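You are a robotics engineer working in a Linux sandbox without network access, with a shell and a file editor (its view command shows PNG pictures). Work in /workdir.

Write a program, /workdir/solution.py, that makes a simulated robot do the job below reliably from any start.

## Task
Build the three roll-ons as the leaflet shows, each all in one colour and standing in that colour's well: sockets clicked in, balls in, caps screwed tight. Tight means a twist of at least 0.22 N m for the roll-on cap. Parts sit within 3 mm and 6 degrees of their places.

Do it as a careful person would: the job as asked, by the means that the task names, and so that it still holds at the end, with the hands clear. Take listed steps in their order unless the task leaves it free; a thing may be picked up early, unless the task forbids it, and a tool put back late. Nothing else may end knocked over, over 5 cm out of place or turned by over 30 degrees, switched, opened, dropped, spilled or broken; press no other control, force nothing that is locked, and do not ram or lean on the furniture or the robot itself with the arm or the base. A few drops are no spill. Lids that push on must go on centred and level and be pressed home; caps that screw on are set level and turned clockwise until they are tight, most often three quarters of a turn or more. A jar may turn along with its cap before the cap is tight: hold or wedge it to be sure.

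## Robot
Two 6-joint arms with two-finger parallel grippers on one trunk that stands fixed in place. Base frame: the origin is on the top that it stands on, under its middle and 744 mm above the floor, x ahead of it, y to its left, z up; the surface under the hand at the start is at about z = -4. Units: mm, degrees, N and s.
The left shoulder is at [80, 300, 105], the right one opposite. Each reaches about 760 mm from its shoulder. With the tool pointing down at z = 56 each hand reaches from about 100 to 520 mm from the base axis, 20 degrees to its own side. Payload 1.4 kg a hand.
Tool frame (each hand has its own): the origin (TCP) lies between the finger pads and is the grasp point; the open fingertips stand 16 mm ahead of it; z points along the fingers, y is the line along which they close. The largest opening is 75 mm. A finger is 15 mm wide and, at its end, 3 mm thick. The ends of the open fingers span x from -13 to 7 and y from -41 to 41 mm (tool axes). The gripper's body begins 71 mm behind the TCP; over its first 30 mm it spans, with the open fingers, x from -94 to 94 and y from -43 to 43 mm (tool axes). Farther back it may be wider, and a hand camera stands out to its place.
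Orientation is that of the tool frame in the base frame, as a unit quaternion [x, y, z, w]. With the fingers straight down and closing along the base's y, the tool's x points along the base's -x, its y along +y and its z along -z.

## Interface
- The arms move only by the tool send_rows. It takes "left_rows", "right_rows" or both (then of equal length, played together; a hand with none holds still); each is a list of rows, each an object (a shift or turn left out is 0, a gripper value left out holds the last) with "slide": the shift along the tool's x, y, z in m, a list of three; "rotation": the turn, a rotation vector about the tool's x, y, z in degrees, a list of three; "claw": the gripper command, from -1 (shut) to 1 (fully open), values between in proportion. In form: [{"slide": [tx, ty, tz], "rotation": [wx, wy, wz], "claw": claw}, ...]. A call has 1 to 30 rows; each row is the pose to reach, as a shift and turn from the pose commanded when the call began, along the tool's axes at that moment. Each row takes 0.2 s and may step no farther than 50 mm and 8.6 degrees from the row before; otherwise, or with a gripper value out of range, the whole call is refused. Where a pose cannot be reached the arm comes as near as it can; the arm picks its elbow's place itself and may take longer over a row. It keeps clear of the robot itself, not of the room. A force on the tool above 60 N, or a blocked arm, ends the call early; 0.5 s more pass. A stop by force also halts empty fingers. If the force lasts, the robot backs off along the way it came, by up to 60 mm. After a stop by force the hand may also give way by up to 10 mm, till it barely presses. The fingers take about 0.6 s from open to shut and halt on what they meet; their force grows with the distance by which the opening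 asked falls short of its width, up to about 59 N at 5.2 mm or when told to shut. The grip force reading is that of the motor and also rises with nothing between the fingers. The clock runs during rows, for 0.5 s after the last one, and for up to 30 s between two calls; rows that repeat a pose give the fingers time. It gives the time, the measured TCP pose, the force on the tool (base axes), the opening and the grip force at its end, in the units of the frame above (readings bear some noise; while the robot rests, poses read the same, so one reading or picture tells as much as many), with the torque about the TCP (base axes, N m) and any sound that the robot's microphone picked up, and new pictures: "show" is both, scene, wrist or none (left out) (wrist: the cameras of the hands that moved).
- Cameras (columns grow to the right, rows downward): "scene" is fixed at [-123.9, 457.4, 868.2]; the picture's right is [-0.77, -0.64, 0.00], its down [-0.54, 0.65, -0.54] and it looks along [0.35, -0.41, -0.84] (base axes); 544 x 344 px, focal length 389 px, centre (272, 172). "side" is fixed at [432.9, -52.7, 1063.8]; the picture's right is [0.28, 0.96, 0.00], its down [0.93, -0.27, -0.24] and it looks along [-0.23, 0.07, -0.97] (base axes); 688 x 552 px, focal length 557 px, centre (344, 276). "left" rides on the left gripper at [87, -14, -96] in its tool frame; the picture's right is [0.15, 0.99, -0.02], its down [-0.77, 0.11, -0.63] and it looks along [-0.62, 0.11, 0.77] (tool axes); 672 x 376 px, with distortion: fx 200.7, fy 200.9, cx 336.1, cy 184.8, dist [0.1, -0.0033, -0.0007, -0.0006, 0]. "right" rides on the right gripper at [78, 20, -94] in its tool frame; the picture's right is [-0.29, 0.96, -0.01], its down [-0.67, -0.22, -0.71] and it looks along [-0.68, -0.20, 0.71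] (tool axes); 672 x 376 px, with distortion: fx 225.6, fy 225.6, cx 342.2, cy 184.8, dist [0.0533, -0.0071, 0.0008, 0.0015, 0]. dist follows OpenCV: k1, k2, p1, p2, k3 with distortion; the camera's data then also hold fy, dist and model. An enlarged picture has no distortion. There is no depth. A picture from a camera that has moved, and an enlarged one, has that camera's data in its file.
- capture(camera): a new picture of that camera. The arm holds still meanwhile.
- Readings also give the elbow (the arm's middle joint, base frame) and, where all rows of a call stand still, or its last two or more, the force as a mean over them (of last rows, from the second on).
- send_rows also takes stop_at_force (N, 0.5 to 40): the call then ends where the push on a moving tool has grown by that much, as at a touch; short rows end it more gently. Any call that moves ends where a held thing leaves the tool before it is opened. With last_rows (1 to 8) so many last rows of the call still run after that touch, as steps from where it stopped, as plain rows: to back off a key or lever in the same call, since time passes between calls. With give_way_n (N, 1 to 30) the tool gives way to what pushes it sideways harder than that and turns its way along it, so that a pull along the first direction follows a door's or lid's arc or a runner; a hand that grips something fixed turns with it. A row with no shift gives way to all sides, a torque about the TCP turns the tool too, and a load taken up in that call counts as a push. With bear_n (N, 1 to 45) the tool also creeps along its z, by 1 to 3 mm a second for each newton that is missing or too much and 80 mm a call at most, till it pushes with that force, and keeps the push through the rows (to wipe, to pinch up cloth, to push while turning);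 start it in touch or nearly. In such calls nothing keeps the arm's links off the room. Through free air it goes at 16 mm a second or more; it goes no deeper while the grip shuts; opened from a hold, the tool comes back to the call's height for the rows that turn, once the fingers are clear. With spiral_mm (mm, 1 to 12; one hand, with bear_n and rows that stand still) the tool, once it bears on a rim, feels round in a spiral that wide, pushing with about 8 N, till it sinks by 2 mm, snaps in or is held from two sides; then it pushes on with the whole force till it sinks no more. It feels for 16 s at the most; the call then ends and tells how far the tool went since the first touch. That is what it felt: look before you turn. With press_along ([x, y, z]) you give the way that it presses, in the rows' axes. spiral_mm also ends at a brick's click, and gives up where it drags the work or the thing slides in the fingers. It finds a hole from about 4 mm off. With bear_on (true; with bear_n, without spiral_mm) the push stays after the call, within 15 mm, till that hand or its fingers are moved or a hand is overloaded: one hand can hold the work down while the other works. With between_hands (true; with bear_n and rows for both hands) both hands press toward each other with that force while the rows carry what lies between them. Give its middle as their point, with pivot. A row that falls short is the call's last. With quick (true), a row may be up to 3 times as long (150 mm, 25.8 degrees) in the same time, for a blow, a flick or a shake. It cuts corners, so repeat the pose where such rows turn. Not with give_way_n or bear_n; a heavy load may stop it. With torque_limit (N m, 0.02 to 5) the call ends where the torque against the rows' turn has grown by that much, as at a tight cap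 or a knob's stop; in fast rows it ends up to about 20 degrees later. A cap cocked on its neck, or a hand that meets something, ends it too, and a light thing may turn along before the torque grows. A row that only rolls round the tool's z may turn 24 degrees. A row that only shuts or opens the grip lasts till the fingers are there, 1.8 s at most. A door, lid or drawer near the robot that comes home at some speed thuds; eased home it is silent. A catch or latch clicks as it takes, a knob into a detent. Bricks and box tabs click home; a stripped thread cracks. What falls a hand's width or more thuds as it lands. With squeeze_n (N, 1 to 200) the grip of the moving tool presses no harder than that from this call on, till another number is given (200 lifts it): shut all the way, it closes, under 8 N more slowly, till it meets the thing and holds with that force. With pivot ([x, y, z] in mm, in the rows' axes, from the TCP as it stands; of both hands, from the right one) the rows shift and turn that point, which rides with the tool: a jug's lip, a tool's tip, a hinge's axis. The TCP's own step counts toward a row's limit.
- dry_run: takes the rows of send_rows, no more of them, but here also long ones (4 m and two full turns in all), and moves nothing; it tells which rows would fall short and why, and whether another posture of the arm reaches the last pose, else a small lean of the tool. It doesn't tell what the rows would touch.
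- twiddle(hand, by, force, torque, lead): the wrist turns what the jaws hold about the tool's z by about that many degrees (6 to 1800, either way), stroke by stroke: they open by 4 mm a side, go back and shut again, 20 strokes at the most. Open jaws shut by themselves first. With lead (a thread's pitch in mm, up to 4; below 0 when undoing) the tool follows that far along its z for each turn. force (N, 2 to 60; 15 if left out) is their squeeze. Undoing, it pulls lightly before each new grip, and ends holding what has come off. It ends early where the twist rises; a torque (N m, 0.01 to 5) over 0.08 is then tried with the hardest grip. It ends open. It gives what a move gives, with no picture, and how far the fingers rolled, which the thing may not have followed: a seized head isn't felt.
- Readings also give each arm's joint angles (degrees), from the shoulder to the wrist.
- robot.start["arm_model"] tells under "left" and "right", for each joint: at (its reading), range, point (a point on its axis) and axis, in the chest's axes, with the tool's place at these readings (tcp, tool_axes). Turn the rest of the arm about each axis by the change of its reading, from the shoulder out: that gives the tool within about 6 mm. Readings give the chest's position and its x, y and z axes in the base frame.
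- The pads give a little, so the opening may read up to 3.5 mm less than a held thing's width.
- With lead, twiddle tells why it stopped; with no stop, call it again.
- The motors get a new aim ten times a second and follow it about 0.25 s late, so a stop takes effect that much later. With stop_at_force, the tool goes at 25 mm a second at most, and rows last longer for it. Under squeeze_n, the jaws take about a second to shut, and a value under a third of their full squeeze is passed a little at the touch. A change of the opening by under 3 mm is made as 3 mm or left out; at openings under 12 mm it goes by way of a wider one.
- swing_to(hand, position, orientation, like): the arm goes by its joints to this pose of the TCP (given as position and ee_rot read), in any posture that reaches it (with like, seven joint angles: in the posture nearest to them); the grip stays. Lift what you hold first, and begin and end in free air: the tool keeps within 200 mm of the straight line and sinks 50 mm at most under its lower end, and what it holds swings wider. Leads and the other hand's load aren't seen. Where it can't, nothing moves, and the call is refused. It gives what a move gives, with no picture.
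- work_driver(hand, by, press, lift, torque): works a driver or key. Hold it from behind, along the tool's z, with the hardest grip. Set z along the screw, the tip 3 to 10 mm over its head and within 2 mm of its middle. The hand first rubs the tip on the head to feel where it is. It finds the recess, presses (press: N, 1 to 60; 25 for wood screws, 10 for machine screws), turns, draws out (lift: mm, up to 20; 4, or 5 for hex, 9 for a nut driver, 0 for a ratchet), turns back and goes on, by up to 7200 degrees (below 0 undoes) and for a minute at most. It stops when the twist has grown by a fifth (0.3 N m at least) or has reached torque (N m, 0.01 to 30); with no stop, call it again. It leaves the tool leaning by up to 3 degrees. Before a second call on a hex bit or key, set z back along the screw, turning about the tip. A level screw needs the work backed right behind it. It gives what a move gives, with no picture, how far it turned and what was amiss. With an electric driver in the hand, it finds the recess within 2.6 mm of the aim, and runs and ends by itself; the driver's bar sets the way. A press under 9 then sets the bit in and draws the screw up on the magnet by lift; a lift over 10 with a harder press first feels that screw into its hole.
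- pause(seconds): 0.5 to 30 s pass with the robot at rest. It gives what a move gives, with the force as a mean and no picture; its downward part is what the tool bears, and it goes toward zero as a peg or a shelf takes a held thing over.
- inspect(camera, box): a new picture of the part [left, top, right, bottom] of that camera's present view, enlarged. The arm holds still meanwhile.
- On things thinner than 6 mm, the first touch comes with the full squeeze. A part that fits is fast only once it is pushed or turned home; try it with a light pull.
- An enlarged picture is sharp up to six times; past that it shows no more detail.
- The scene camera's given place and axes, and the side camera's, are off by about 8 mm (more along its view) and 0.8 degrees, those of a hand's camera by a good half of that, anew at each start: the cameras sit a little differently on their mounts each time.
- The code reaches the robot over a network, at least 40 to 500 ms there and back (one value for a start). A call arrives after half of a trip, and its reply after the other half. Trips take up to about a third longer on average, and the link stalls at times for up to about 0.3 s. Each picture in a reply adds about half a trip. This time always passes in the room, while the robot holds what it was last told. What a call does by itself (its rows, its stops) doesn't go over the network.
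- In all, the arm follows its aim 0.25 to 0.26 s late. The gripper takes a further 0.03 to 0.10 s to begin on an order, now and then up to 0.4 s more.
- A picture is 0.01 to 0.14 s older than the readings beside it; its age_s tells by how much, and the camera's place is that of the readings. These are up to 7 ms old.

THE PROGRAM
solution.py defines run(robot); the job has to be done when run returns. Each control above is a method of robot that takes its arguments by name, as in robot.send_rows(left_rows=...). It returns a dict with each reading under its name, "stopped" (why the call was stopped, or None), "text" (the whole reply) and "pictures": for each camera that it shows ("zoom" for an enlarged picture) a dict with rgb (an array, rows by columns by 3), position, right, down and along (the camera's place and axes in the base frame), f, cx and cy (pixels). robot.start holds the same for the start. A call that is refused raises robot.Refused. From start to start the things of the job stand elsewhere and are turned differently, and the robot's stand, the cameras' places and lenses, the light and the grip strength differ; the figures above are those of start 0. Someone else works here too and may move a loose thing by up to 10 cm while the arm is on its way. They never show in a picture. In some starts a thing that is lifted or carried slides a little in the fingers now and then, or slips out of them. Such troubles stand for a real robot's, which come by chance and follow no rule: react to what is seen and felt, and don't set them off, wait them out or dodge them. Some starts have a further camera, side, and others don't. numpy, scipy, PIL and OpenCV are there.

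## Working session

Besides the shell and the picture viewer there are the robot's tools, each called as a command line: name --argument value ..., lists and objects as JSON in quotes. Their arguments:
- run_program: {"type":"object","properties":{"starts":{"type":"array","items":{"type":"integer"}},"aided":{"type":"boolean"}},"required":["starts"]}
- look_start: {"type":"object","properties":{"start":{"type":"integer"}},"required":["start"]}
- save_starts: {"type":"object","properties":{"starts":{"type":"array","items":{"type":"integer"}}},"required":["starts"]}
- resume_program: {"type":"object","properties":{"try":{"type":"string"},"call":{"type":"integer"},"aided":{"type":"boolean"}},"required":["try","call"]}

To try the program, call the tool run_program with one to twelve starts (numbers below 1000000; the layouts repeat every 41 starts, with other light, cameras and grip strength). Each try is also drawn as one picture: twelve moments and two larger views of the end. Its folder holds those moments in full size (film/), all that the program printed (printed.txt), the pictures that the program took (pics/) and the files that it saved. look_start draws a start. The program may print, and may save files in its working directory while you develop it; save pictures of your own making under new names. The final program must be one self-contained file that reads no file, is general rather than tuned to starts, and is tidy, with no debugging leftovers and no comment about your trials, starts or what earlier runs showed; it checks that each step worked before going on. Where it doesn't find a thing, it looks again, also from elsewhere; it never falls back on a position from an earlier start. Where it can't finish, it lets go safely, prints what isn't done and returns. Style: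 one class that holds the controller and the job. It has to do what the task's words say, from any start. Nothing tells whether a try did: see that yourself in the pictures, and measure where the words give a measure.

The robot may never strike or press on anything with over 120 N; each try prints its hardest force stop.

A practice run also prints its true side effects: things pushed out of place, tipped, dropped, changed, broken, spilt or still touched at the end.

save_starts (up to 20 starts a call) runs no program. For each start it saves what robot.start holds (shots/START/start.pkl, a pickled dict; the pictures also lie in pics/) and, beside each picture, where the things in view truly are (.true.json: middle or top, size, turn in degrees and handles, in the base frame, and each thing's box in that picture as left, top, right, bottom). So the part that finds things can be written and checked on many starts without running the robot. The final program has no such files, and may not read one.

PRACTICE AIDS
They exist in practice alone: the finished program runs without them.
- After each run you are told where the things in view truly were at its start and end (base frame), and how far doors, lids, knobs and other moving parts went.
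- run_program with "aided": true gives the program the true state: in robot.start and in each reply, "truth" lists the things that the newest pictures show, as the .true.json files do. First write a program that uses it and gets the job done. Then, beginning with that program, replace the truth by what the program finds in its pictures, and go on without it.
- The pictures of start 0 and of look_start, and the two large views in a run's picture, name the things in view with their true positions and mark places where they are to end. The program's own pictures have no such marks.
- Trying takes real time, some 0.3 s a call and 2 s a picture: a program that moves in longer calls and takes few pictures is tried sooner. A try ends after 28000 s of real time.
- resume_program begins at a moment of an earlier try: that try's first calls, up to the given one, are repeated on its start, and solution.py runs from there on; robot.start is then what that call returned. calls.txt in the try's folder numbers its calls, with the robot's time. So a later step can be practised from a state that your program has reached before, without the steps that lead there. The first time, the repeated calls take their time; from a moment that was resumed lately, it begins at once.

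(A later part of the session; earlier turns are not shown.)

```bash
cd /workdir && sed -n 1,480p src/d_job.py
```

```text
    # ---- Finding the things ----

    def other(self, arm):
        return self.arms[arm is self.arms[0]]

    def survey(self):
        """Finds all parts, and calibrates each arm by viewing them in different postures."""
        for arm in self.arms:
            self.anchor(arm)
            self.travel(arm, self.lookout(arm, 0, 190), 75)
        for arm in self.arms:
            for bearing, distance, lean, roll in LOOKOUTS:
                self.travel(arm, self.lookout(arm, arm.side * bearing * DEG, distance, lean * DEG,
                                              arm.side * roll * DEG, 125 if lean else 150))
                self.look(arm)
            self.park(arm)
        self.search(self.parts)

    def visit(self, point, beyond):
        """Holds the nearer arm's hand some way beyond a point, to look at it. Gives that arm."""
        arm = min(self.arms, key=lambda arm: norm(point - arm.points[0]))
        distance = np.clip(norm((point - arm.points[0])[:2]) + beyond, 165, 410)
        self.park(self.other(arm))
        self.travel(arm, self.lookout(arm, self.bearing(arm, point), distance))
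        return arm

    def scan(self, arm, parts, post):
        """Looks for some parts, then more closely at stray patches of their colours by a post."""
        strays = sorted(self.look(arm).strays, key=lambda stray: norm(stray[1] - post))
        for colour, spot in strays[:3]:
            if norm(spot - post) < 130 and any(p.colour == colour and not p.on for p in parts):
                self.look(arm, spot)

    def search(self, parts, near=None):
        """Looks about, first near a place, till the given parts are found."""
        posts = [np.array([x, y, self.table]) for y in (450, 250, 60, -100, -280, -450)
                 for x in (200, 320, 440)]
        if near is not None:
            posts = [near] + sorted(posts, key=lambda post: norm(post - near))
        for post in [None] + posts:
            if post is not None:
                self.scan(self.visit(post, -30), parts, post)
            for part in parts:
                for beyond in (20, -40, 60):
                    if part.on and not self.is_found(part):
                        self.look(self.visit(self.middle(part), beyond), part)
            if all(map(self.is_found, parts)):
                return
        raise RuntimeError("not found: " + ", ".join(
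            f"{p.colour} {p.kind}" for p in parts if not self.is_found(p)))

    def find(self, part, target=None):
        """Finds a lost part, which may have come down on what takes it."""
        if not part.on and target and part.last_place is not None and norm(
                (part.last_place - self.middle(target))[:2]) < 45:
            self.put_on(part, target)
            self.attempt(self.check_seat, self.visit(self.middle(part), 40), part)
        self.search([part], part.last_place)

    def lose(self, part):
        part.last_place, part.on, part.home = self.middle(part), None, False

    # ---- Planning ----

    def hand_points(self, arm, opening, load=None):
        """Points on the gripper, its camera and its load, in the tool frame."""
        mix = np.array([[1, 0], [0.5, 0.5], [0, 1]])
        points = [(np.kron(np.kron(mix[:2], mix), mix) @ hand_blocks(opening)).reshape(-1, 3),
                  carry(arm.mount, [(x, y, z) for x in (-14, 14) for y in (-14, 14)
                                    for z in (-24, 2)])]
        for part in self.stack(load) if load else ():
            local = inv(self.where(arm)) @ self.where(part)
            points += [carry(local, revolve(corner[:2] * self.size, np.arange(12) * np.pi / 6))
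                       for corner in SHAPES[part.kind]]
        return np.vstack(points)

    def obstacles(self, *skipped):
        """A function that gives the least room between some points and the things around."""
        parts = [p for p in self.placed("table") if p not in skipped]
        middles = np.array([self.middle(p) for p in parts])[:, None]
        axes = np.array([self.where(p)[:3, 2] for p in parts])[:, None]
        radii, halves = self.size * np.array(
            [(54 if p.kind == "well" else RADIUS[p.kind], HEIGHT[p.kind] / 2) for p in parts]).T

        def room(points):
            off = points - middles
            along = (off * axes).sum(2)
            side = np.sqrt(np.maximum((off * off).sum(2) - along ** 2, 0)) - radii[:, None]
            over = np.abs(along) - halves[:, None]
            gap = np.where((side > 0) & (over > 0), np.hypot(side, over), np.maximum(side, over))
            return min(gap.min(), points[:, 2].min() - self.table - TRAY_FLOOR)
        return room

    def headroom(self, arm, q):
        """The room between an arm and the wall, its own shoulder, or the leaflet, which leans
        back behind the parts."""
        middles = np.array([self.middle(p) for p in self.placed() if p.on == "table"])
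        foot = middles[np.abs(middles[:, 1] - middles[:, 1].mean()) < 220, 0].max() + 60
        normal = np.array([np.cos(25 * DEG), 0, -np.sin(25 * DEG)])
        leaflet = np.r_[normal, normal @ (max(foot, self.where(arm, q)[0, 3] + 70), 0, self.table)]
        shoulder = norm(self.camera(arm, q)[0][:2, 3] - arm.points[0, :2]) - 112
        return min(self.gap_to(arm.wall, arm, q) - 5, self.gap_to(leaflet, arm, q), shoulder)

    def grip_on(self, kind, lean, roll):
        """The tool's pose that grips a part, in the part's frame."""
        attitude = turn(UP * roll) @ turn((0, np.pi - lean, 0))
        fit = FITS[kind]
        return pose(attitude, UP * fit.grip * self.size - attitude @ (-1, 0, fit.ahead))

    def grasp_pose(self, arm, kind, frame, lean, roll):
        """The tool's pose that grips a part standing at a frame."""
        height = UP * FITS[kind].grip * self.size
        foot = carry(frame, height) - height
        return pose(turn(UP * self.bearing(arm, foot)), foot) @ self.grip_on(kind, lean, roll)

    def width(self, part):
        return 2 * RADIUS[part.kind] * self.size

    def best_roll(self, arm, part, frame, lean, rise, room, push=0, sweep=0):
        """The (merit, roll) of the best grip on a part at a frame. From there the tool must be
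        able to rise, to push down and to turn clockwise by a sweep."""
        body, merits = self.hand_points(arm, self.width(part) + 16), np.full(len(ROLLS), -np.inf)
        for index, roll in enumerate(ROLLS):
            tool = self.grasp_pose(arm, part.kind, frame, lean, roll)
            low, high = (self.solve(arm, raised(tool, height), 3 * DEG, 1) for height in (0, rise))
            if low is None or high is None:
                continue
            aim = low + self.push(arm, low, frame[:3, 3], -UP * push)
            gap = min(self.headroom(arm, low),
                      *(room(carry(raised(tool, height), body)) for height in (0, 12, 30)))
            ease = min(self.leeway(arm, aim) / DEG, 15) / 5 + min(high[2] / DEG, 55) / 8
            if gap > 0 and self.leeway(arm, aim) > DEG and low[1] > -25 * DEG:
                strain = 1.5 * max(np.abs(aim - low).max() / DEG - 16, 0)
                merits[index] = min(gap, 8) + min(gap, 16) + ease - strain - 2 * abs(roll)
        count = int(round(sweep / (ROLLS[0] - ROLLS[1]))) + 1
        return max((merits[first:first + count].min(), ROLLS[first])
                   for first in range(len(ROLLS) - count + 1))

    def best_setting(self, arm, part, colour, lean, loose):
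        """The (merit, roll) for setting a part in its place, loosely or to drive it home."""
        fit, kind, there = FITS[part.kind], part.kind, self.where(self.part("well", colour))
        while kind != "well":
            there, kind = raised(there, FITS[kind].seat * self.size), FITS[kind].on
        room = self.obstacles(part, *self.stack(self.part("bottle", colour)))
        return self.best_roll(arm, part, there, lean, (fit.mouth - fit.seat) * self.size + 6, room,
                              *(() if loose else (fit.push, fit.sweep)))

    def plan(self, part, target):
        """Chooses the arm and the grip for a part. Where that grip cannot also drive it home,
        the part is to be set loosely and taken anew."""
        under = self.stack(self.part("bottle", target.colour)) if part.on is target else []
        room = self.obstacles(part, *under)
        ways = [True] if part.threaded else [False]
        if FITS[part.kind].push and part.on is not target:
            ways.append(True)
        best = Record(merit=-np.inf)
        for loose, lean, arm in product(ways, np.arange(0, 65, 8) * DEG, self.arms):
            merit = -7 * lean - 12 * lean ** 2 - 12 * loose - 6 * part.tried[arm.name, lean]
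            merit -= 15 * (arm.side * self.middle(part)[1] < -160)
            merit -= 45 * max(lean - 24 * DEG, 0) * (len(ways) > 1 and not loose)
            if merit + 2 * BEST_MERIT < best.merit:
                continue
            setting, last_roll = self.best_setting(arm, part, target.colour, lean, loose)
            merit += setting
            for first in np.array([0, 15, 30, 45]) * DEG if part.kind == "ball" else (lean,):
                if merit + BEST_MERIT - 7 * first > best.merit:
                    taking, roll = self.best_roll(arm, part, self.where(part), first, 30, room)
                    if merit + taking - 7 * first > best.merit:
                        best = Record(merit=merit + taking - 7 * first, arm=arm, take=(first, roll),
                                      lean=lean, roll=last_roll, loose=loose, target=target)
        if best.merit == -np.inf:
            raise RuntimeError("no arm reaches both places")
        part.tried[best.arm.name, best.lean] += 1
        return best

    def meeting(self, arm, bottle):
        """Where one hand best offers a roll-on to the other, and that one's grip on the bottle."""
        helper, side = self.other(arm), arm.side
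        axis = turn(UP * side * 30 * DEG) @ (0, side * np.cos(18 * DEG), np.sin(18 * DEG))
        across = unit(np.cross(axis, UP))
        hold = pose(turn(UP * -side * 45 * DEG) @ turn((0, -70 * DEG, 0)), UP * 24 * self.size)
        grips = [(arm, self.grip_on("cap", 0, roll * DEG)) for roll in (-75, 0, 75)]
        grips += [(arm, inv(self.where(bottle)) @ self.where(arm)),
                  (helper, hold), (helper, backed(hold, 60))]
        best = -np.inf, None
        for y in range(-160, 161, 20):
            frame = pose(np.c_[np.cross(across, axis), across, axis], (360, y, self.table + 235))
            qs = [(hand, self.solve(hand, frame @ grip, rounds=1)) for hand, grip in grips]
            if all(q is not None for _, q in qs):
                merit = min(min(self.leeway(hand, q) / DEG, 160 - q[2] / DEG,
                                self.gap_to(hand.wall, hand, q) / 2) for hand, q in qs)
                if merit > best[0]:
                    best = merit, frame
        if best[1] is None:
            raise RuntimeError("the hands cannot meet")
        return best[1], hold

    def ball_press(self, ball):
        """The arm and the tool's pose in which the fingertips best straddle a ball's top."""
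        centre, room = self.middle(ball), self.obstacles(ball, ball.on)
        arms = sorted(self.arms, key=lambda arm: norm(centre - arm.points[0]))
        for lean, arm, roll in product(np.arange(0, 41, 4) * DEG, arms, (90 * DEG, -90 * DEG)):
            tool = backed(pose(self.attitude(arm, centre, lean, 0) @ turn(UP * roll), centre),
                          16 + 13 * self.size)
            low, high = self.solve(arm, tool), self.solve(arm, raised(tool, 8))
            if (low is not None and high is not None and self.headroom(arm, low) > 0
                    and room(carry(tool, self.hand_points(arm, 22))) > 8
                    and self.leeway(arm, low + self.push(arm, low, centre, -UP * 45)) > DEG):
                return arm, tool
        raise RuntimeError("no arm can press on it")

    # ---- Handling ----

    def close_on(self, arm, part, goal):
        """Brings the open fingers round a part, to the pose that goal() gives, and shuts them."""
        expected = self.middle(part)
        self.follow(arm, self.line(arm, goal()))
        self.check_place(arm, part, expected, *self.stack(part.on if part.threaded else part))
        for within in (1.3, 2.2, 3.0):
            self.settle(arm, goal(), within)
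            if norm((goal() - self.where(arm))[:3, 3]) < within + 1.7:
                break
        else:
            raise RuntimeError("the fingers did not get round it")
        local = inv(self.where(arm)) @ self.where(part)
        self.grip(arm, 0, squeeze_n=FITS[part.kind].squeeze)
        if not -6 < arm.opening - self.width(part) < 3:
            raise RuntimeError("the grip missed it")
        local[1, 3] -= carry(local, UP * FITS[part.kind].grip * self.size)[1]
        return self.where(arm) @ local

    def check_place(self, arm, part, expected, *subjects):
        """Looks, and makes sure that a part is still where it was expected."""
        def is_there(*subjects):
            view, placed = self.look(arm, *subjects), self.placed()
            if part.kind == "well" and not part.seen and any(well.seen for well in self.wells()):
                return self.fill(view, self.scene(view, placed), [placed.index(part)])[0] < 0.4
            return part.seen
        if not (is_there(*subjects) or is_there(*() if subjects else (part,))):
            self.follow(arm, self.line(arm, backed(self.where(arm), 25)))
            if not (is_there(part) or is_there()):
                self.miss(part)
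        if norm(self.middle(part) - expected) > 9:
            raise RuntimeError("something has been moved")

    def miss(self, part):
        """Gives up the place of an unseen part, or that of the lowest unseen part under it.
        A well cannot have moved alone, but its bottle can."""
        while part.on in self.parts and not part.on.seen:
            part = part.on
        if part.kind == "well" and sum(well.seen for well in self.wells()) == 2:
            part = self.stack(part)[:2][-1]
        if part.on not in self.arms:
            self.lose(part)
        raise RuntimeError(f"the {part.colour} {part.kind} is not to be seen")

    def check_hold(self, arm):
        if arm.opening < self.width(self.held(arm)) - 9:
            raise RuntimeError("it slipped out")

    def take(self, part):
        """Grips a part as planned."""
        def grasp():
            return self.grasp_pose(arm, part.kind, self.where(part), *part.plan.take)
        arm, clear = part.plan.arm, (HEIGHT[part.kind] - FITS[part.kind].grip) * self.size + 28
        self.park(self.other(arm), part)
        self.travel(arm, self.solve_near(arm, raised(grasp(), clear)), self.width(part) + 18)
        self.check_place(arm, part, self.middle(part))
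        self.settle(arm, raised(grasp(), clear - 4), 3.5, 2)
        frame = self.close_on(arm, part, grasp)
        if part.on == "table":
            self.vacant.append((part.kind, self.where(part)))
        self.put(part, arm, frame, (1.5, 0.6, 1.5), 3)

    def lift(self, arm, part):
        self.follow(arm, self.line(arm, raised(self.where(arm), 25)))
        self.check_hold(arm)
        self.look(arm, part)

    def fitting_pose(self, arm, part, seat, height, attitude):
        """The tool's pose, in about an attitude, that has its part a height over a seat."""
        local = inv(self.where(arm)) @ self.where(part)
        point = UP * RADIUS["ball"] * self.size * (part.kind == "ball")
        place, lever = seat[:3, 3] + point + UP * height, carry(local, point)
        if part.kind != "ball":
            attitude = turn_between(attitude @ local[:3, 2], UP) @ attitude
        reached = self.where(arm, self.solve_near(arm, pose(attitude, place - attitude @ lever)))
        return pose(reached[:3, :3], place - reached[:3, :3] @ lever)

    def offset(self, part, target):
        """Where a part's foot is from its seat, in the seat's axes, and its tilt."""
        frame = inv(self.seat(part.kind, target)[0]) @ self.where(part)
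        if part.kind == "ball":
            centre = UP * RADIUS["ball"] * self.size
            return carry(frame, centre) - centre, 0.0
        return frame[:3, 3], np.arccos(min(frame[2, 2], 1))

    def is_set(self, part, target):
        """Whether a part sits squarely on what takes it, loosely or home. A cap that is so far
        down is kept square by the socket."""
        fit, (off, tilt) = FITS[part.kind], self.offset(part, target)
        is_square = part.kind == "cap" or (norm(off[:2]) < 3 and tilt < 6 * DEG)
        return is_square and -4 < off[2] < (fit.rest - fit.seat) * self.size + 6

    def line_up(self, arm, part, target):
        """Brings the held part just over the part that takes it. Gives a function for the
        tool's pose that has it at a height over its seat."""
        def above(height):
            return self.fitting_pose(arm, part, self.seat(part.kind, target)[0], height, attitude)
        fit, well, handle = FITS[part.kind], self.part("well", target.colour), self.stack(part)[-1]
        mouth, expected = (fit.mouth - fit.seat) * self.size, self.middle(well)
        merit, roll = self.best_setting(arm, handle, well.colour, handle.plan.lean,
                                        handle.plan.loose or handle.threaded)
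        attitude = self.attitude(arm, expected, handle.plan.lean,
                                 roll if merit > -np.inf else handle.plan.roll)
        upright = (above(0) @ inv(self.where(arm)) @ self.where(part))[2, 2] > 0.998
        if merit == -np.inf and part.kind != "ball" and not upright:
            self.put_back(arm)
            raise RuntimeError("its place is out of reach in this grip")
        self.park(self.other(arm))
        self.travel(arm, self.solve_near(arm, above(mouth + 16)))
        for attempt in range(6):
            self.check_hold(arm)
            self.check_place(arm, well, expected, *self.stack(part), *self.stack(well))
            off, tilt = self.offset(part, target)
            if attempt and norm(off[:2]) < fit.within + 0.15 * (attempt - 1) and tilt < 1.5 * DEG:
                break
            goal = above(mouth + 4)
            self.follow(arm, self.line(arm, goal))
            self.settle(arm, goal, fit.within)
        if norm(self.offset(part, target)[0][:2]) > 5:
            raise RuntimeError("it cannot be lined up")
        return above

    def push(self, arm, q, point, force):
        """The joint offsets by which the tool exerts a force at a point."""
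        tool, axes, points = self.forward(arm, q + self.state[arm.joints_at[0]])
        error = self.where(arm, q) @ inv(tool)
        axes, points = axes @ error[:3, :3].T, carry(error, points)
        return np.cross(axes, point - points) @ force / 1000 / STIFFNESS

    def bear(self, arm, q, point, forces):
        """Aims at the joint angles q and presses down at a point, ever harder, till it snaps."""
        self.heard = ""
        for force in forces:
            offsets = self.push(arm, q, point, -UP * force)
            aim = q + arm.bias + offsets * min(1, 18.5 * DEG / np.abs(offsets).max())
            stopped = self.attempt(self.command, arm, list(np.linspace(arm.aim_q, aim, 4)[1:]))
            if stopped or "snap" in self.heard:
                break

    def release(self, arm, retreat):
        """Stops pushing, opens the fingers and moves the tool to the pose retreat(tool)."""
        self.relax(arm)
        self.grip(arm, arm.opening + 16)
        self.follow(arm, self.line(arm, retreat(self.where(arm))))

    def check_seat(self, arm, part):
        """Looks at how a part sits on what takes it, and notes whether it is home."""
        self.check_place(arm, part, self.middle(part), part.on, *self.stack(part))
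        if not self.is_set(part, part.on):
            raise RuntimeError("it sits askew")
        self.pin(part.at[[0, 1, 3, 4]], [0.3, 0.3, 0.4 * DEG, 0.4 * DEG])
        if part.kind != "cap" and self.offset(part, part.on)[0][2] < FITS[part.kind].proud:
            part.home = True
            self.pin(part.at[2:3], [0.3])

    def set_down(self, arm, part, target):
        """Sets the held part on what takes it. A cap that sticks on the way is to be let go,
        since the bottle could come up with it."""
        fit, above = FITS[part.kind], self.line_up(arm, part, target)
        height = 12 if part.kind == "ball" else (fit.rest - fit.seat) * self.size - 3
        self.follow(arm, self.line(arm, above(height), 4), free=False)
        self.check_hold(arm)
        if self.offset(part, target)[0][2] > height + 9:
            if part.kind != "cap":
                raise RuntimeError("it does not go on")
            part.plan.loose = True

    def drive(self, arm, part, target):
        """Starts a set cap on its thread or presses a set socket in, if the grip allows.
        All but a started cap are then let go."""
        fit, self.heard = FITS[part.kind], ""
        if part.kind == "cap" and not part.plan.loose:
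            self.twist(arm, self.where(target), -fit.sweep - 10 * DEG, PITCH, free=False,
                       load=(self.middle(part), -UP * fit.push))
            self.relax(arm)
            self.lift_roll_on(arm, part)
            return
        if part.kind == "socket" and not part.plan.loose:
            goal = self.fitting_pose(arm, part, self.seat(part.kind, target)[0], 0,
                                     self.where(arm)[:3, :3])
            self.bear(arm, self.solve_near(arm, goal), self.middle(part),
                      np.r_[10, 20, 28:fit.push + 1:6.5])
        self.put_on(part, target, "snap" in self.heard)
        self.release(arm, lambda tool: raised(tool, 45))
        self.check_seat(arm, part)

    def put_back(self, arm):
        """Sets the held part down where a part was taken from."""
        part = self.held(arm)
        handle, room, best = self.stack(part)[-1], self.obstacles(), Record(merit=-np.inf)
        rise = (inv(self.where(part)) @ self.where(handle))[2, 3]
        for kind, frame in self.vacant:
            if (kind == "ball") == (part.kind == "ball") and all(
                    norm((self.middle(p) - frame[:3, 3])[:2]) > 52 * self.size
                    for p in self.placed("table")):
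                merit, roll = self.best_roll(arm, handle, raised(frame, rise), handle.plan.take[0],
                                             20, room)
                if merit > best.merit:
                    best = Record(merit=merit, roll=roll, place=frame[:3, 3])
        if best.merit == -np.inf:
            raise RuntimeError("there is no room to put it down")
        attitude = self.attitude(arm, best.place, handle.plan.take[0], best.roll)
        goal = self.fitting_pose(arm, part, pose(place=best.place), 0, attitude)
        self.travel(arm, self.solve_near(arm, raised(goal, 12)))
        self.follow(arm, self.line(arm, raised(goal, -2), 4), free=False)
        self.put(part, "table", pose(place=best.place), (3, 3, 0.5), 0.3)
        self.release(arm, lambda tool: raised(tool, 45))

    def press_ball(self, ball):
        """Presses a ball into its socket with the fingertips."""
        arm, tool = self.ball_press(ball)
        tool = pose(place=-self.middle(ball)) @ tool

        def above(height):
            return pose(place=self.middle(ball) + UP * height) @ tool
        self.park(self.other(arm))
        self.travel(arm, self.solve_near(arm, above(16)))
        for forces in ((9, 19, 29), (12, 26, 37, 46), (15, 35, 48, 56)):
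            self.grip(arm, 22 * self.size, squeeze_n=200)
            for height in (6, 4):
                self.check_place(arm, ball, self.middle(ball), ball, ball.on)
                self.settle(arm, above(height), 1.0)
            self.follow(arm, self.line(arm, above(-2), 4), free=False)
            self.bear(arm, self.solve_near(arm, above(-5)), self.middle(ball), forces)
            self.release(arm, lambda _: above(18))
            self.check_seat(arm, ball)
            if ball.home:
                return
        raise RuntimeError("it does not go in")

    # ---- Screwing ----

    def twist(self, arm, frame, angle, lead, **options):
        """Screws the tool along a frame's z, by an angle or as far as it can. Gives the angle."""
        tool, path, done = self.where(arm), [], 0.0
        for step in np.linspace(0, angle, int(abs(angle) / (5.5 * DEG)) + 2)[1:]:
            q = self.solve(arm, screwed(tool, frame, step, lead))
            if q is None or abs(q[5]) > 112 * DEG:
                break
            path, done = path + [q], step
        if path:
            self.follow(arm, path, **options)
        return done

    def lift_roll_on(self, arm, cap):
        """Lifts a cap that is started on its thread, and makes sure that the bottle comes too."""
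        bottle = self.part("bottle", cap.colour)
        base, stood = bottle.on, self.where(bottle)
        self.follow(arm, self.line(arm, raised(self.where(arm), 34), 6), free=False)
        self.check_hold(arm)
        view, frame = self.photograph(arm, (bottle, cap)), self.where(cap)
        if_left = self.agreement(arm, view)
        forward = unit(np.cross(self.where(arm)[:3, 1], frame[:3, 2]))
        frame[:3, :2] = np.c_[forward, np.cross(frame[:3, 2], forward)]
        height = FITS["cap"].seat if cap.home else FITS["cap"].rest - 2
        self.put(bottle, arm, backed(frame, height * self.size), (1.5, 1.5, 2), 2)
        self.put(cap, bottle, frame, (0.2, 0.2, 1.2), 0.3)
        if self.agreement(arm, view) < if_left:
            self.put(cap, arm, frame, (1.5, 1.5, 1.5), 3)
            self.put(bottle, base, stood, (0.5, 0.5, 0.5), 0.5)
            cap.threaded = cap.home = False
            raise RuntimeError("the thread has not caught")
        cap.threaded, bottle.home = True, False
        self.look(arm, bottle, cap)

    def hand_over(self, arm, bottle):
        """Lets the other hand grip the bottle of a roll-on that is held by its cap."""
        helper, (frame, hold) = self.other(arm), self.meeting(arm, bottle)
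```

```bash
cd /workdir && sed -n 480,670p src/d_job.py; cat src/e_run.py; sed -n 80,100p src/b_arm.py
```

```text
        helper, (frame, hold) = self.other(arm), self.meeting(arm, bottle)
        self.park(helper)
        self.travel(arm, self.solve_near(arm, frame @ inv(self.where(bottle)) @ self.where(arm)))
        self.doubt(bottle.at, (1.5, 0.2, 1.5, DEG, 3 * DEG, DEG))
        self.check_hold(arm)
        self.look(arm, *self.stack(bottle))
        self.travel(helper, self.solve_near(helper, backed(self.where(bottle) @ hold, 60)), 72)
        self.doubt(helper.base_at, (3, 3, 2, 0.4 * DEG, 0.4 * DEG, 0))
        self.look(helper, *self.stack(bottle))
        self.settle(helper, backed(self.where(bottle) @ hold, 55), 5, 1)
        self.close_on(helper, bottle, lambda: self.where(bottle) @ hold)
        self.put(bottle, helper, self.where(bottle), (1, 1, 1), 2)

    def regrip(self, arm, cap, lean, roll):
        """Takes a new grip on the cap of the roll-on that the other hand holds."""
        def rolled():
            local = inv(self.where(cap)) @ self.where(arm)
            return np.arctan2(-local[0, 1], local[1, 1])
        self.relax(arm)
        self.grip(arm, self.width(cap) + 20)
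        self.doubt(cap.on.at, (1.5, 0.5, 1.5, DEG, 3 * DEG, DEG))
        if not self.settle(arm, self.where(cap) @ self.grip_on("cap", 0, rolled()), 5, 0):
            self.look(arm, cap.on, cap)
            self.follow(arm, self.line(arm, self.where(cap) @ self.grip_on("cap", 0, rolled())))
        self.twist(arm, self.where(cap), roll - rolled(), 0)
        grip = self.grip_on("cap", lean, rolled())
        self.check_hold(cap.on.on)
        self.close_on(arm, cap, lambda: self.where(cap) @ grip)

    def twist_between(self, arm, bottle):
        """The twist on the cap, as the mean of what both arms feel."""
        axis, middle = self.where(bottle)[:3, 2], self.middle(bottle)
        felt = [(hand.torque + np.cross(self.where(hand)[:3, 3] - middle, hand.force) / 1000) @ axis
                for hand in (arm, self.other(arm))]
        return (felt[0] - felt[1]) / 2

    def turn_left(self, cap):
        """How far a cap has yet to be turned, judged by its height on the held bottle."""
        self.doubt(cap.at[2], 1.0)
        self.look(cap.on.on, cap.on, cap)
        return max(self.offset(cap, cap.on)[0][2] / PITCH * 2 * np.pi, 0)

    def turn_home(self, arm, bottle):
        """Turns a cap by small steps; says whether it got tight within the wrist's range. Where
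        the pads slip, the twist stays a little lower for many steps."""
        firm = hard = 0
        while self.twist(arm, self.where(bottle), -4 * DEG, 0, free=False):
            felt = self.twist_between(arm, bottle)
            firm += felt > FIRM
            hard += felt > TIGHT
            if hard >= 2 or firm >= 16:
                return True
        return False

    def tighten(self, arm, cap):
        """Screws a cap down in strokes, and the last bit by small steps till it is tight."""
        def stroke():
            self.twist(arm, self.where(bottle), 35 * DEG - left, PITCH, free=False,
                       torque_limit=2 * TIGHT)
        bottle, left = cap.on, self.turn_left(cap)
        for _ in range(7):
            self.regrip(arm, cap, 0, min(left / 2 + 50 * DEG, 130 * DEG))
            first = arm.q[5]
            if left > 45 * DEG:
                self.attempt(stroke)
            tight = left - abs(arm.q[5] - first) < 45 * DEG and self.turn_home(arm, bottle)
            self.state[cap.at[2]] -= min(abs(arm.q[5] - first), left) / (2 * np.pi) * PITCH
            left = self.turn_left(cap)
            if tight and left / (2 * np.pi) * PITCH < FITS["cap"].proud:
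                cap.home = True
                return
        raise RuntimeError("the cap does not get tight")

    def finish(self, cap):
        """A bottle spins in its well, so the other hand holds it while its cap is screwed tight.
        Then the roll-on goes back into the well."""
        arm, bottle = cap.plan.arm, cap.on
        if not cap.home:
            if bottle.on is arm:
                self.hand_over(arm, bottle)
            self.tighten(arm, cap)
        self.take_back(cap)
        self.set_down(arm, bottle, self.part("well", cap.colour))
        self.drive(arm, bottle, self.part("well", cap.colour))

    def take_back(self, cap):
        arm, bottle = cap.plan.arm, cap.on
        if bottle.on is not arm:
            self.regrip(arm, cap, cap.plan.lean, 0)
            self.put(bottle, arm, self.where(bottle), (1, 1, 1), 2)
            self.release(self.other(arm), lambda tool: backed(tool, 60))

    # ---- The job ----

    def subject(self, kind, colour):
        """The part for a step. Any ball will do, but once chosen it stays with its socket."""
        if kind != "ball":
            return self.part(kind, colour)
        socket = self.part("socket", colour)
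        return max((p for p in self.parts if p.kind == "ball"
                    and (p.plan is None or p.plan.target is socket)),
                   key=lambda p: (p.plan is not None, self.is_found(p)))

    def advance(self, kind, colour):
        """Does the next thing that a step needs, from whatever state it is in."""
        part, target = self.subject(kind, colour), self.part(FITS[kind].on, colour)
        bottle, cap = self.part("bottle", colour), self.part("cap", colour)
        if cap.threaded:
            part, target = cap, bottle
        for any_colour in COLOURS:
            self.find(self.part("well", any_colour))
        self.find(bottle, self.part("well", colour))
        self.find(part, target)
        if part.kind == "ball" and part.on is target:
            self.press_ball(part)
            return
        is_set = part.on is target and self.is_set(part, target)
        if (bottle if cap.threaded else part).on not in self.arms:
            self.empty_hands()
            part.plan = self.plan(part, target)
            self.take(part)
            if cap.threaded:
                self.lift_roll_on(cap.on, cap)
            elif is_set:
                self.look(part.on, part, target)
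            else:
                self.lift(part.on, part)
        if not cap.threaded:
            if not is_set:
                self.set_down(part.on, part, target)
            self.drive(part.on, part, target)
        if cap.threaded:
            self.finish(cap)

    def recover(self):
        """After a mishap: notes what has left the fingers, and frees the hands that are empty."""
        for arm in self.arms:
            part = self.held(arm)
            if part and arm.opening < self.width(part) - 9:
                self.lose(part)
            if self.held(arm):
                self.relax(arm)
            elif any(norm(self.middle(p) - self.where(arm)[:3, 3]) < 45 for p in self.placed()):
                retreat = backed if self.held(self.other(arm)) else raised
                self.release(arm, lambda tool: retreat(tool, 45))

    def empty_hands(self):
        for arm in self.arms:
            if self.held(arm):
                handle = self.stack(self.held(arm))[-1]
                if handle.threaded:
                    self.take_back(handle)
                self.put_back(handle.plan.arm)

    def attempt(self, action, *arguments):
        """Runs an action and gives what went wrong, if anything did."""
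        try:
            action(*arguments)
        except (RuntimeError, self.robot.Refused) as trouble:
            return str(trouble)
        return None

    def run(self):
        steps, tries, troubles = list(product(FITS, COLOURS)), Counter(), {}
        self.attempt(self.survey)
        while True:
            undone = [step for step in steps if not self.subject(*step).home]
            stuck = {colour for kind, colour in undone if tries[kind, colour] >= TRIES}
            step = next((step for step in undone if step[1] not in stuck), None)
            if step is None:
                break
            tries[step] += 1
            troubles[step] = self.attempt(self.advance, *step)
            if troubles[step]:
                self.attempt(self.recover)
                if tries[step] >= TRIES:
                    self.attempt(self.empty_hands)
        for arm in self.arms:
            self.attempt(self.park, arm)
        for kind, colour in undone:
            why = troubles.get((kind, colour)) or "it is not home"
            print(f"Not done: the {kind} of the {colour} roll-on ({why}).")


def run(robot):
    RollOnJob(robot).run()

    def make_part(self, kind, colour):
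        """A part is on nothing (not found), on "table", on an arm or on another part."""
        return Record(kind=kind, colour=colour, number=len(self.state), on=None, lie=np.eye(3),
                      seen=False, first_eye=None, last_place=None, plan=None, threaded=False,
                      home=False, tried=Counter(), at=self.unknowns([0] * 6))

    def part(self, kind, colour):
        return next(p for p in self.parts if p.kind == kind and p.colour == colour)

    def wells(self):
        return [p for p in self.parts if p.kind == "well" and p.on]

    def held(self, arm):
        return next((p for p in self.parts if p.on is arm), None)

    def stack(self, part):
        """A part and all that sits on it, but for what a cap covers."""
        above = [p for p in self.parts if p.on is part]
        return [part] + (self.stack(above[-1]) if above else [])
```

```bash
cd /workdir && sed -n 1,330p src/c_see.py
```

```text
    # ---- Seeing ----

    @staticmethod
    def make_view(picture):
        """A picture with its lens, its colours balanced, and how much of each colour it shows."""
        axes = np.transpose([picture["right"], picture["down"], picture["along"]])
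        lens = np.array([[picture["f"], 0, picture["cx"] - 0.5],
                         [0, picture.get("fy", picture["f"]), picture["cy"] - 0.5], [0, 0, 1]])
        image = cv2.GaussianBlur(np.float32(picture["rgb"]), (0, 0), 0.7)
        some = image.reshape(-1, 3)[::11] + 1
        grey = np.vstack([some[some.min(1) > 0.68 * some.max(1)], np.ones(3)])
        image /= np.median(grey / grey.mean(1, keepdims=True), 0)
        red, green, blue = cv2.split(image)
        light = np.maximum(np.maximum(red, green), blue)
        tones = {"pink": red - green - np.maximum(green - blue, 0),
                 "green": 1.35 * (green - np.maximum(red, blue)),
                 "blue": 0.85 * (blue - red - 2 * np.maximum(green - 0.75 * blue, 0))}
        tones = {colour: tone / (light + 12) for colour, tone in tones.items()}
        return Record(pose=pose(Rotation.from_matrix(axes).as_matrix(), picture["position"]),
                      lens=lens, warp=np.array(picture.get("dist", np.zeros(5)), float),
                      focal=picture["f"], image=image, light=light, tones=tones,
                      plain=np.max(list(tones.values()), 0) < 0.17,
                      corner=np.array(light.shape[::-1]) - 1)

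    @staticmethod
    def project(view, points):
        """The pixels of points given in the camera's frame."""
        flat = np.clip(points[:, :2] / np.maximum(points[:, 2:], 1), -20, 20)
        (k1, k2, p1, p2, _), (x, y) = view.warp, np.clip(flat, -2, 2).T
        r2 = np.minimum(x * x + y * y, 4)
        flat = flat * (1 + k1 * r2 + k2 * r2 * r2)[:, None] + np.c_[
            2 * p1 * x * y + p2 * (r2 + 2 * x * x), p1 * (r2 + 2 * y * y) + 2 * p2 * x * y]
        return flat @ view.lens[:2, :2] + view.lens[:2, 2]

    def sample(self, view, layer, points):
        column, row = np.clip(self.project(view, points).round(), 0, view.corner).astype(int).T
        return layer[row, column]

    @staticmethod
    def rays(view, pixels):
        flat = cv2.undistortPointsIter(np.float64(pixels).reshape(-1, 1, 2), view.lens, view.warp,
                                       None, None, (cv2.TERM_CRITERIA_COUNT, 20, 0))[:, 0]
        return unit(np.c_[flat, np.ones(len(flat))])

    @staticmethod
    def in_sight(view, pixels):
        """Which pixels lie in the picture and not on a gripper."""
        column, row = np.clip(pixels.round(), 0, view.corner).astype(int).T
        return ((pixels > 4) & (pixels < view.corner - 4)).all(1) & ~view.hidden[row, column]

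    def photograph(self, arm, subjects):
        """A view from a hand's camera, enlarged on the given parts or points, if any."""
        box = None
        if subjects:
            cube = np.vstack([np.eye(3), -np.eye(3)]) * 42
            points = np.vstack([(self.middle(p) if isinstance(p, Record) else p) + cube
                                for p in subjects])
            pixels = self.project(arm.view, carry(inv(self.camera(arm)[0]), points))
            box = np.clip([pixels.min(0), pixels.max(0)], 0, arm.view.corner).astype(int)
        if box is not None and 20 < (box[1] - box[0]).min() and (
                box[1] - box[0] < 0.85 * arm.view.corner).all():
            picture = self.robot.inspect(camera=arm.name, box=box.ravel().tolist())
            view = self.make_view(picture["pictures"]["zoom"])
        else:
            view = self.make_view(self.robot.capture(camera=arm.name)["pictures"][arm.name])
        view.pose = self.camera(arm)[0]
        hands = np.zeros(view.light.shape, np.uint8)
        for hand in self.arms:
            for block in carry(inv(view.pose) @ self.where(hand), hand_blocks(hand.opening)):
                if block[:, 2].min() > 0:
                    hull = cv2.convexHull(np.int32(self.project(view, block)))
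                    cv2.fillConvexPoly(hands, hull, 1)
        view.hands = cv2.distanceTransform(1 - hands, cv2.DIST_L2, 3) < view.focal * 0.03
        dark = np.uint8(view.hands & view.plain & (view.light < 75))
        view.hidden = cv2.dilate(dark, np.ones((7, 7))) > 0
        return view

    def render(self, scene, rays):
        """For each ray, the index of the scene's part that it meets in its colour (-1: in
        another colour, -2: none). A scene lists (part, pose in the camera's frame)."""
        nearest, which = np.full(len(rays), np.inf), np.full(len(rays), -2)
        for index, (part, frame) in enumerate(scene):
            middle = carry(frame, UP * HEIGHT[part.kind] * self.size / 2)
            near = np.flatnonzero(middle @ middle - (rays @ middle) ** 2 < 46 ** 2)
            if len(near):
                far, coloured = first_hit(SHAPES[part.kind], inv(frame)[:3, 3] / self.size,
                                          rays[near] @ frame[:3, :3])
                closer = far < nearest[near]
                nearest[near[closer]] = far[closer]
                which[near[closer]] = np.where(coloured[closer], index, -1)
        return which

    def shown_outline(self, view, scene, index, pixel):
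        """The points of a part's outline that should show, in its own frame at size 1, and their
        places and outward directions in the camera's frame. A pixel is that wide on the part."""
        part, frame = scene[index]
        eye = inv(frame)[:3, 3] / self.size
        own, tangent, outward = outline(SHAPES[part.kind], eye, max(1.5, 1.5 * pixel))
        points = carry(frame, own * self.size)
        normal = unit(np.cross(points, tangent @ frame[:3, :3].T))
        normal *= np.sign((normal * (outward @ frame[:3, :3].T)).sum(1))[:, None]
        keep = self.in_sight(view, self.project(view, points))
        keep &= points[:, 2] > 0.45 * norm(points, axis=1)
        keep &= ~is_unclear(part.kind, own[:, 2], eye, pixel)
        if keep.any():
            rays = np.vstack([points[keep] + off * normal[keep] for off in (-0.4, 0.4, 2)])
            met = self.render(scene, unit(rays)).reshape(3, -1)
            alike = np.array([p.colour == part.colour for p, _ in scene] + [False, False])
            keep[keep] = (met[0] == index) & ~alike[met[1]] & ~alike[met[2]]
        return own[keep], points[keep], normal[keep]

    @staticmethod
    def seek_edges(view, colour, pixels, across, span):
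        """Where a colour ends on a line across each pixel, within a span. Also gives on which
        lines it clearly does, and on how many it goes right through."""
        def on_lines(layer):
            return cv2.remap(layer, grid, None, cv2.INTER_LINEAR, None, cv2.BORDER_REPLICATE)
        steps = np.arange(-span - 4, span + 4.1, 0.5)
        grid = np.float32(pixels[:, None] + steps[:, None] * across[:, None])
        colours = on_lines(view.image)
        if colour == "white":
            level = np.log(colours + 10)
            drop = np.minimum(np.abs(level[:, 4:-12] - level[:, 12:-4]).max(2), 1)
            drop -= 2.5 * np.abs(level[:, :-16] - level[:, 3:-13]).max(2)
            merged = 0
        else:
            tone = np.clip(on_lines(view.tones[colour]), 0, 0.4)
            drop, merged = tone[:, 3:-13] - tone[:, 13:-3], (tone.min(1) > 0.2).sum()
        drop = drop * (1 - 0.4 * (steps[8:-8] / (span + 1)) ** 2)
        best = drop.argmax(1)
        window = colours[np.arange(len(best))[:, None], best[:, None] + np.arange(17)]
        inside, outside = window[:, 1:4].mean(1), window[:, -4:-1].mean(1)
        contrast, shading = inside - outside, unit(inside + outside)
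        if colour != "white":
            contrast -= 0.9 * shading * (contrast * shading).sum(1, keepdims=True)
        slope = -np.diff((window * contrast[:, None]).sum(2))
        slope = np.maximum(slope - 0.35 * slope.max(1, keepdims=True), 0) + 1e-9
        off = steps[best] + 0.25 + 0.5 * (slope @ np.arange(16)) / slope.sum(1)
        return pixels + off[:, None] * across, drop.max(1) > 0.12, merged

    def trace(self, view, scene, index, reach):
        """Seeks a part's edges within reach of where the scene has them. Gives the outline's
        points in the part's frame, the planes through the camera in which they were found, and
        how many points should show."""
        part, frame = scene[index]
        far = norm(frame[:3, 3])
        out = Record(part=part, points=np.zeros((0, 3)), planes=np.zeros((0, 3)), due=0,
                     pixel=far / view.focal, far=far)
        own, points, normal = self.shown_outline(view, scene, index, out.pixel)
        if len(own) >= 5:
            pixels = self.project(view, points)
            along = unit(self.project(view, points + 0.1 * unit(np.cross(points, normal))) - pixels)
            across, span = along[:, ::-1] * (1, -1), np.ceil(max(2.5, reach / out.pixel))
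            edge, found, merged = self.seek_edges(view, part.colour, pixels, across, span)
            glossy = is_glossy(part.kind, own[:, 2], inv(frame)[:3, 3] / self.size)
            if glossy.any():
                edge[glossy], found[glossy], _ = self.seek_edges(view, "white", pixels[glossy],
                                                                 across[glossy], span)
            found &= self.in_sight(view, edge)
            planes = unit(np.cross(self.rays(view, edge + along), self.rays(view, edge)))
            out.points, out.planes, out.due = own[found], planes[found], len(own) - 0.5 * merged
        return out

    def match(self, view, scene, members, reach, tilt=3 * DEG):
        """Moves the scene's parts with the given indices, as one, onto their edges."""
        scene = list(scene)
        first, frame = scene[members[0]]
        centre = carry(frame, UP * HEIGHT[first.kind] * self.size / 2)
        prior = np.diag(1 / np.square([max(reach, 5)] * 3 + [tilt] * 3))
        motion = np.zeros(6)
        for reach in [reach] + list(np.geomspace(reach, 1.5, int(2 * np.log(reach)) + 1)):
            traces = [self.trace(view, scene, index, reach) for index in members]
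            planes, due = np.vstack([t.planes for t in traces]), sum(t.due for t in traces)
            if len(planes) < 12:
                return Record(quality=0.0, due=due)
            noise = max(0.3 * reach, 0.6 * traces[0].pixel)
            for _ in range(4):
                points = np.vstack([carry(scene[index][1], t.points * self.size)
                                    for index, t in zip(members, traces)])
                errors, slopes = (v * norm(centre) for v in misses(points, planes))
                rows = np.c_[slopes, np.cross(points - centre, slopes)]
                weighed = rows.T / (noise + errors ** 2 / (2 * noise)) ** 2 * 40 / len(errors)
                cover = inv(weighed @ rows + prior)
                step = -cover @ (weighed @ errors + prior @ motion)
                move = pose(turn(step[3:]), centre + step[:3]) @ pose(place=-centre)
                motion, centre = motion + step, centre + step[:3]
                for index in members:
                    scene[index] = scene[index][0], move @ scene[index][1]
        quality = (np.abs(errors) < 0.35 + 0.5 * traces[0].pixel).sum() / due
        return Record(quality=quality, due=due, traces=traces, shift=motion[:3], centre=centre,
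                      cover=cover[:3, :3], scene=scene)

    def fill(self, view, scene, members):
        """The largest share in sight of any of some parts, and how much is in their colour."""
        share = shown = right = 0
        for index in members:
            part, frame = scene[index]
            spots = np.random.default_rng(0).uniform((-1, -1, 0), (1, 1, 1), (300, 3))
            spots *= np.array([RADIUS[part.kind]] * 2 + [HEIGHT[part.kind]]) * self.size
            rays = unit(carry(frame, spots))
            whole = (self.render([scene[index]], rays) == 0).sum()
            rays = rays[(self.render(scene, rays) == index) & (rays[:, 2] > 0.45)]
            pixels = self.project(view, rays * 100)
            column, row = pixels[self.in_sight(view, pixels)].round().astype(int).T
            mask = view.plain if part.colour == "white" else view.tones[part.colour] > 0.14
            shown, right = shown + len(row), right + mask[row, column].sum()
            share = max(share, len(row) / max(whole, 1))
        return share, right / max(shown, 1)

    def agreement(self, arm, view):
        """The share of a view in which the colour of what an arm holds shows just where it is
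        expected, allowing for a slide in the fingers."""
        placed, load = self.placed(), self.held(arm)
        scene, members = self.scene(view, placed), [placed.index(p) for p in self.stack(load)]
        fits = [self.match(view, scene, members, reach, 10 * DEG) for reach in (6, 14, 24)]
        rows, columns = np.mgrid[:view.corner[1]:6, :view.corner[0]:6].reshape(2, -1)
        rays, shown = self.rays(view, np.c_[columns, rows]), view.tones[load.colour] > 0.17
        alike = np.array([part.colour == load.colour for part in placed] + [False, False])
        return max((alike[self.render(guess, rays)] == shown[rows, columns]).mean()
                   for guess in [scene] + [fit.scene for fit in fits if fit.quality])

    def is_hollow(self, view, part, frame):
        """Whether the top of a part is darker in its middle than on its rim."""
        lights = []
        for radius in (9, 18.8):
            ring = revolve((radius, HEIGHT[part.kind]), np.arange(24) * np.pi / 12) * self.size
            lights.append(np.median(self.sample(view, view.light, carry(frame, ring))))
        return lights[0] < 0.88 * lights[1]

    def gauge_ball(self, view, ball):
        """Notes whether a socket shows its ball, and how high: by how much of the rim it hides."""
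        def rings(*radii):
            points = [revolve((r, HEIGHT["socket"]), np.arange(90) * np.pi / 45) for r in radii]
            points = carry(socket, np.vstack(points) * self.size)
            return points[self.in_sight(view, self.project(view, points))]
        socket = inv(view.pose) @ self.where(ball.on)
        rim, middle = rings(18.4, 19.4), rings(5, 10)
        coloured = view.tones[ball.on.colour] > 0.17
        ball.seen = len(rim) > 110 and self.sample(view, coloured, middle).mean() < 0.2
        if ball.seen and not ball.home and view.focal > 3 * norm(socket[:3, 3]):
            heights = np.arange(-1, 9, 0.5)
            centres = carry(socket, np.outer(
                heights + (FITS["ball"].seat + RADIUS["ball"]) * self.size, UP))[:, None]
            nearest = np.minimum((centres * unit(rim)).sum(2), norm(rim, axis=1))[..., None]
            free = norm(unit(rim) * nearest - centres, axis=2) > RADIUS["ball"] * self.size
            wrong = (free != self.sample(view, coloured, rim)).sum(1)
            self.state[ball.at[2]] = heights[wrong <= wrong.min() + 1].mean()

    def ball_scores(self, view, pixels, far):
        """How much brighter a ball at each pixel and distance would be than what is round it."""
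        even = np.log(cv2.morphologyEx(view.image.min(2), cv2.MORPH_OPEN, np.ones((5, 5))) + 10)
        rays = self.rays(view, pixels)
        first = unit(np.cross(rays, (0, 1, 0)))
        steps = []
        for angle in np.arange(12) * np.pi / 6:
            arm = (np.cos(angle) * first + np.sin(angle) * np.cross(rays, first)) * RADIUS["ball"]
            inner, outer = (self.sample(view, even, rays * far[:, None] + arm * self.size * share)
                            for share in (0.6, 1.3))
            steps.append(inner - outer)
        return np.sort(steps, 0)[1:7].mean(0)

    def spots(self, view, colour, known):
        """Places where a patch of colour is not explained by a known scene, the likeliest first."""
        rows, columns = np.mgrid[:view.corner[1] + 1:3, :view.corner[0] + 1:3]
        pixels = np.c_[columns.ravel(), rows.ravel()]
        rays = self.rays(view, pixels)
        far = (self.table + 22 - view.pose[2, 3]) / np.minimum(rays @ view.pose[2, :3], -1e-3)
        free = self.render([entry for entry in known if entry[0].colour == colour], rays) == -2
        if colour == "white":
            scores = self.ball_scores(view, pixels, far) * free - 0.12
        else:
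            mask = np.uint8(view.tones[colour] > 0.17)
            mask = cv2.morphologyEx(mask, cv2.MORPH_OPEN, np.ones((2, 2)))
            borders = cv2.findContours(mask, cv2.RETR_EXTERNAL, cv2.CHAIN_APPROX_SIMPLE)[0]
            cv2.drawContours(mask, borders, -1, 1, -1)
            mask[rows.ravel()[~free], columns.ravel()[~free]] = 0
            widths = cv2.distanceTransform(np.pad(mask, 1), cv2.DIST_L2, 5)[1:-1:3, 1:-1:3]
            scores = widths.ravel() * far / view.focal - 6
        scores = np.float32(scores * (far < 420)).reshape(rows.shape)
        peaks = np.flatnonzero((scores > 0) & (scores >= cv2.dilate(scores, np.ones((7, 7)))))
        places = []
        for peak in peaks[np.argsort(-scores.ravel()[peaks])]:
            place = carry(view.pose, rays[peak] * far[peak])
            if all(norm(place - other) > 12 for other in places):
                places.append(place)
        return places[:10]

    def scene(self, view, parts):
        return [(part, inv(view.pose) @ self.where(part)) for part in parts]

    def identify(self, view, known, spot, choices):
        """The best match, if any is good, of one of some parts, standing in line with a spot."""
        ray = spot - view.pose[:3, 3]
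        slack = 9 + 350 * np.sqrt(self.cover[self.size_at, self.size_at]) + 2 * view.doubt
        best = None
        for part in choices:
            was, part.on = part.on, "table"
            stack = [(p, inv(self.where(part)) @ self.where(p)) for p in self.stack(part)]
            part.on = was
            top = max(frame[2, 3] + HEIGHT[p.kind] * self.size for p, frame in stack)
            floor = self.table + (part.kind != "well") * TRAY_FLOOR
            members = [i for i, (p, _) in enumerate(stack) if p is part or p.kind != "ball"]
            for share in (0.8, 0.3) if top > 55 else (0.5 if part.kind == "ball" else 0.7,):
                place = view.pose[:3, 3] + ray * (floor + share * top - view.pose[2, 3]) / ray[2]
                foot = inv(view.pose) @ pose(place=np.r_[place[:2], floor])
                fit = self.match(view, [(p, foot @ f) for p, f in stack] + known, members, 14)
                if fit.quality < (best.quality if best else 0.7) or fit.due < 30:
                    continue
                fit.part, fit.frame = part, view.pose @ fit.scene[0][1]
                shown, right = self.fill(view, fit.scene, members)
                if (part.kind in ("bottle", "socket", "cap")
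                        and self.is_hollow(view, *fit.scene[0]) == (part.kind == "cap")):
                    continue
                if (abs(fit.frame[2, 3] - floor) < slack and right > 0.85 and fit.frame[0, 3] > 110
                        and shown > (0.4 if stack[1:] else 0.6)
                        and fit.frame[2, 2] > np.cos(13 * DEG)):
                    best = fit
        return best

    def discover(self, view, missing):
        """Looks for the missing parts in those patches of colour that nothing else explains.
        The patches that match none are noted as the view's strays."""
        def known():
            gone = [p for lost in missing if not lost.seen for p in self.stack(lost)]
            return self.scene(view, [p for p in self.placed() if p not in gone])
        traces, view.strays = [], []
        for colour in sorted({part.colour for part in missing}):
            for spot in self.spots(view, colour, known()):
                choices = list({p.kind: p for p in missing[::-1]
                                if p.colour == colour and not p.seen}.values())
```

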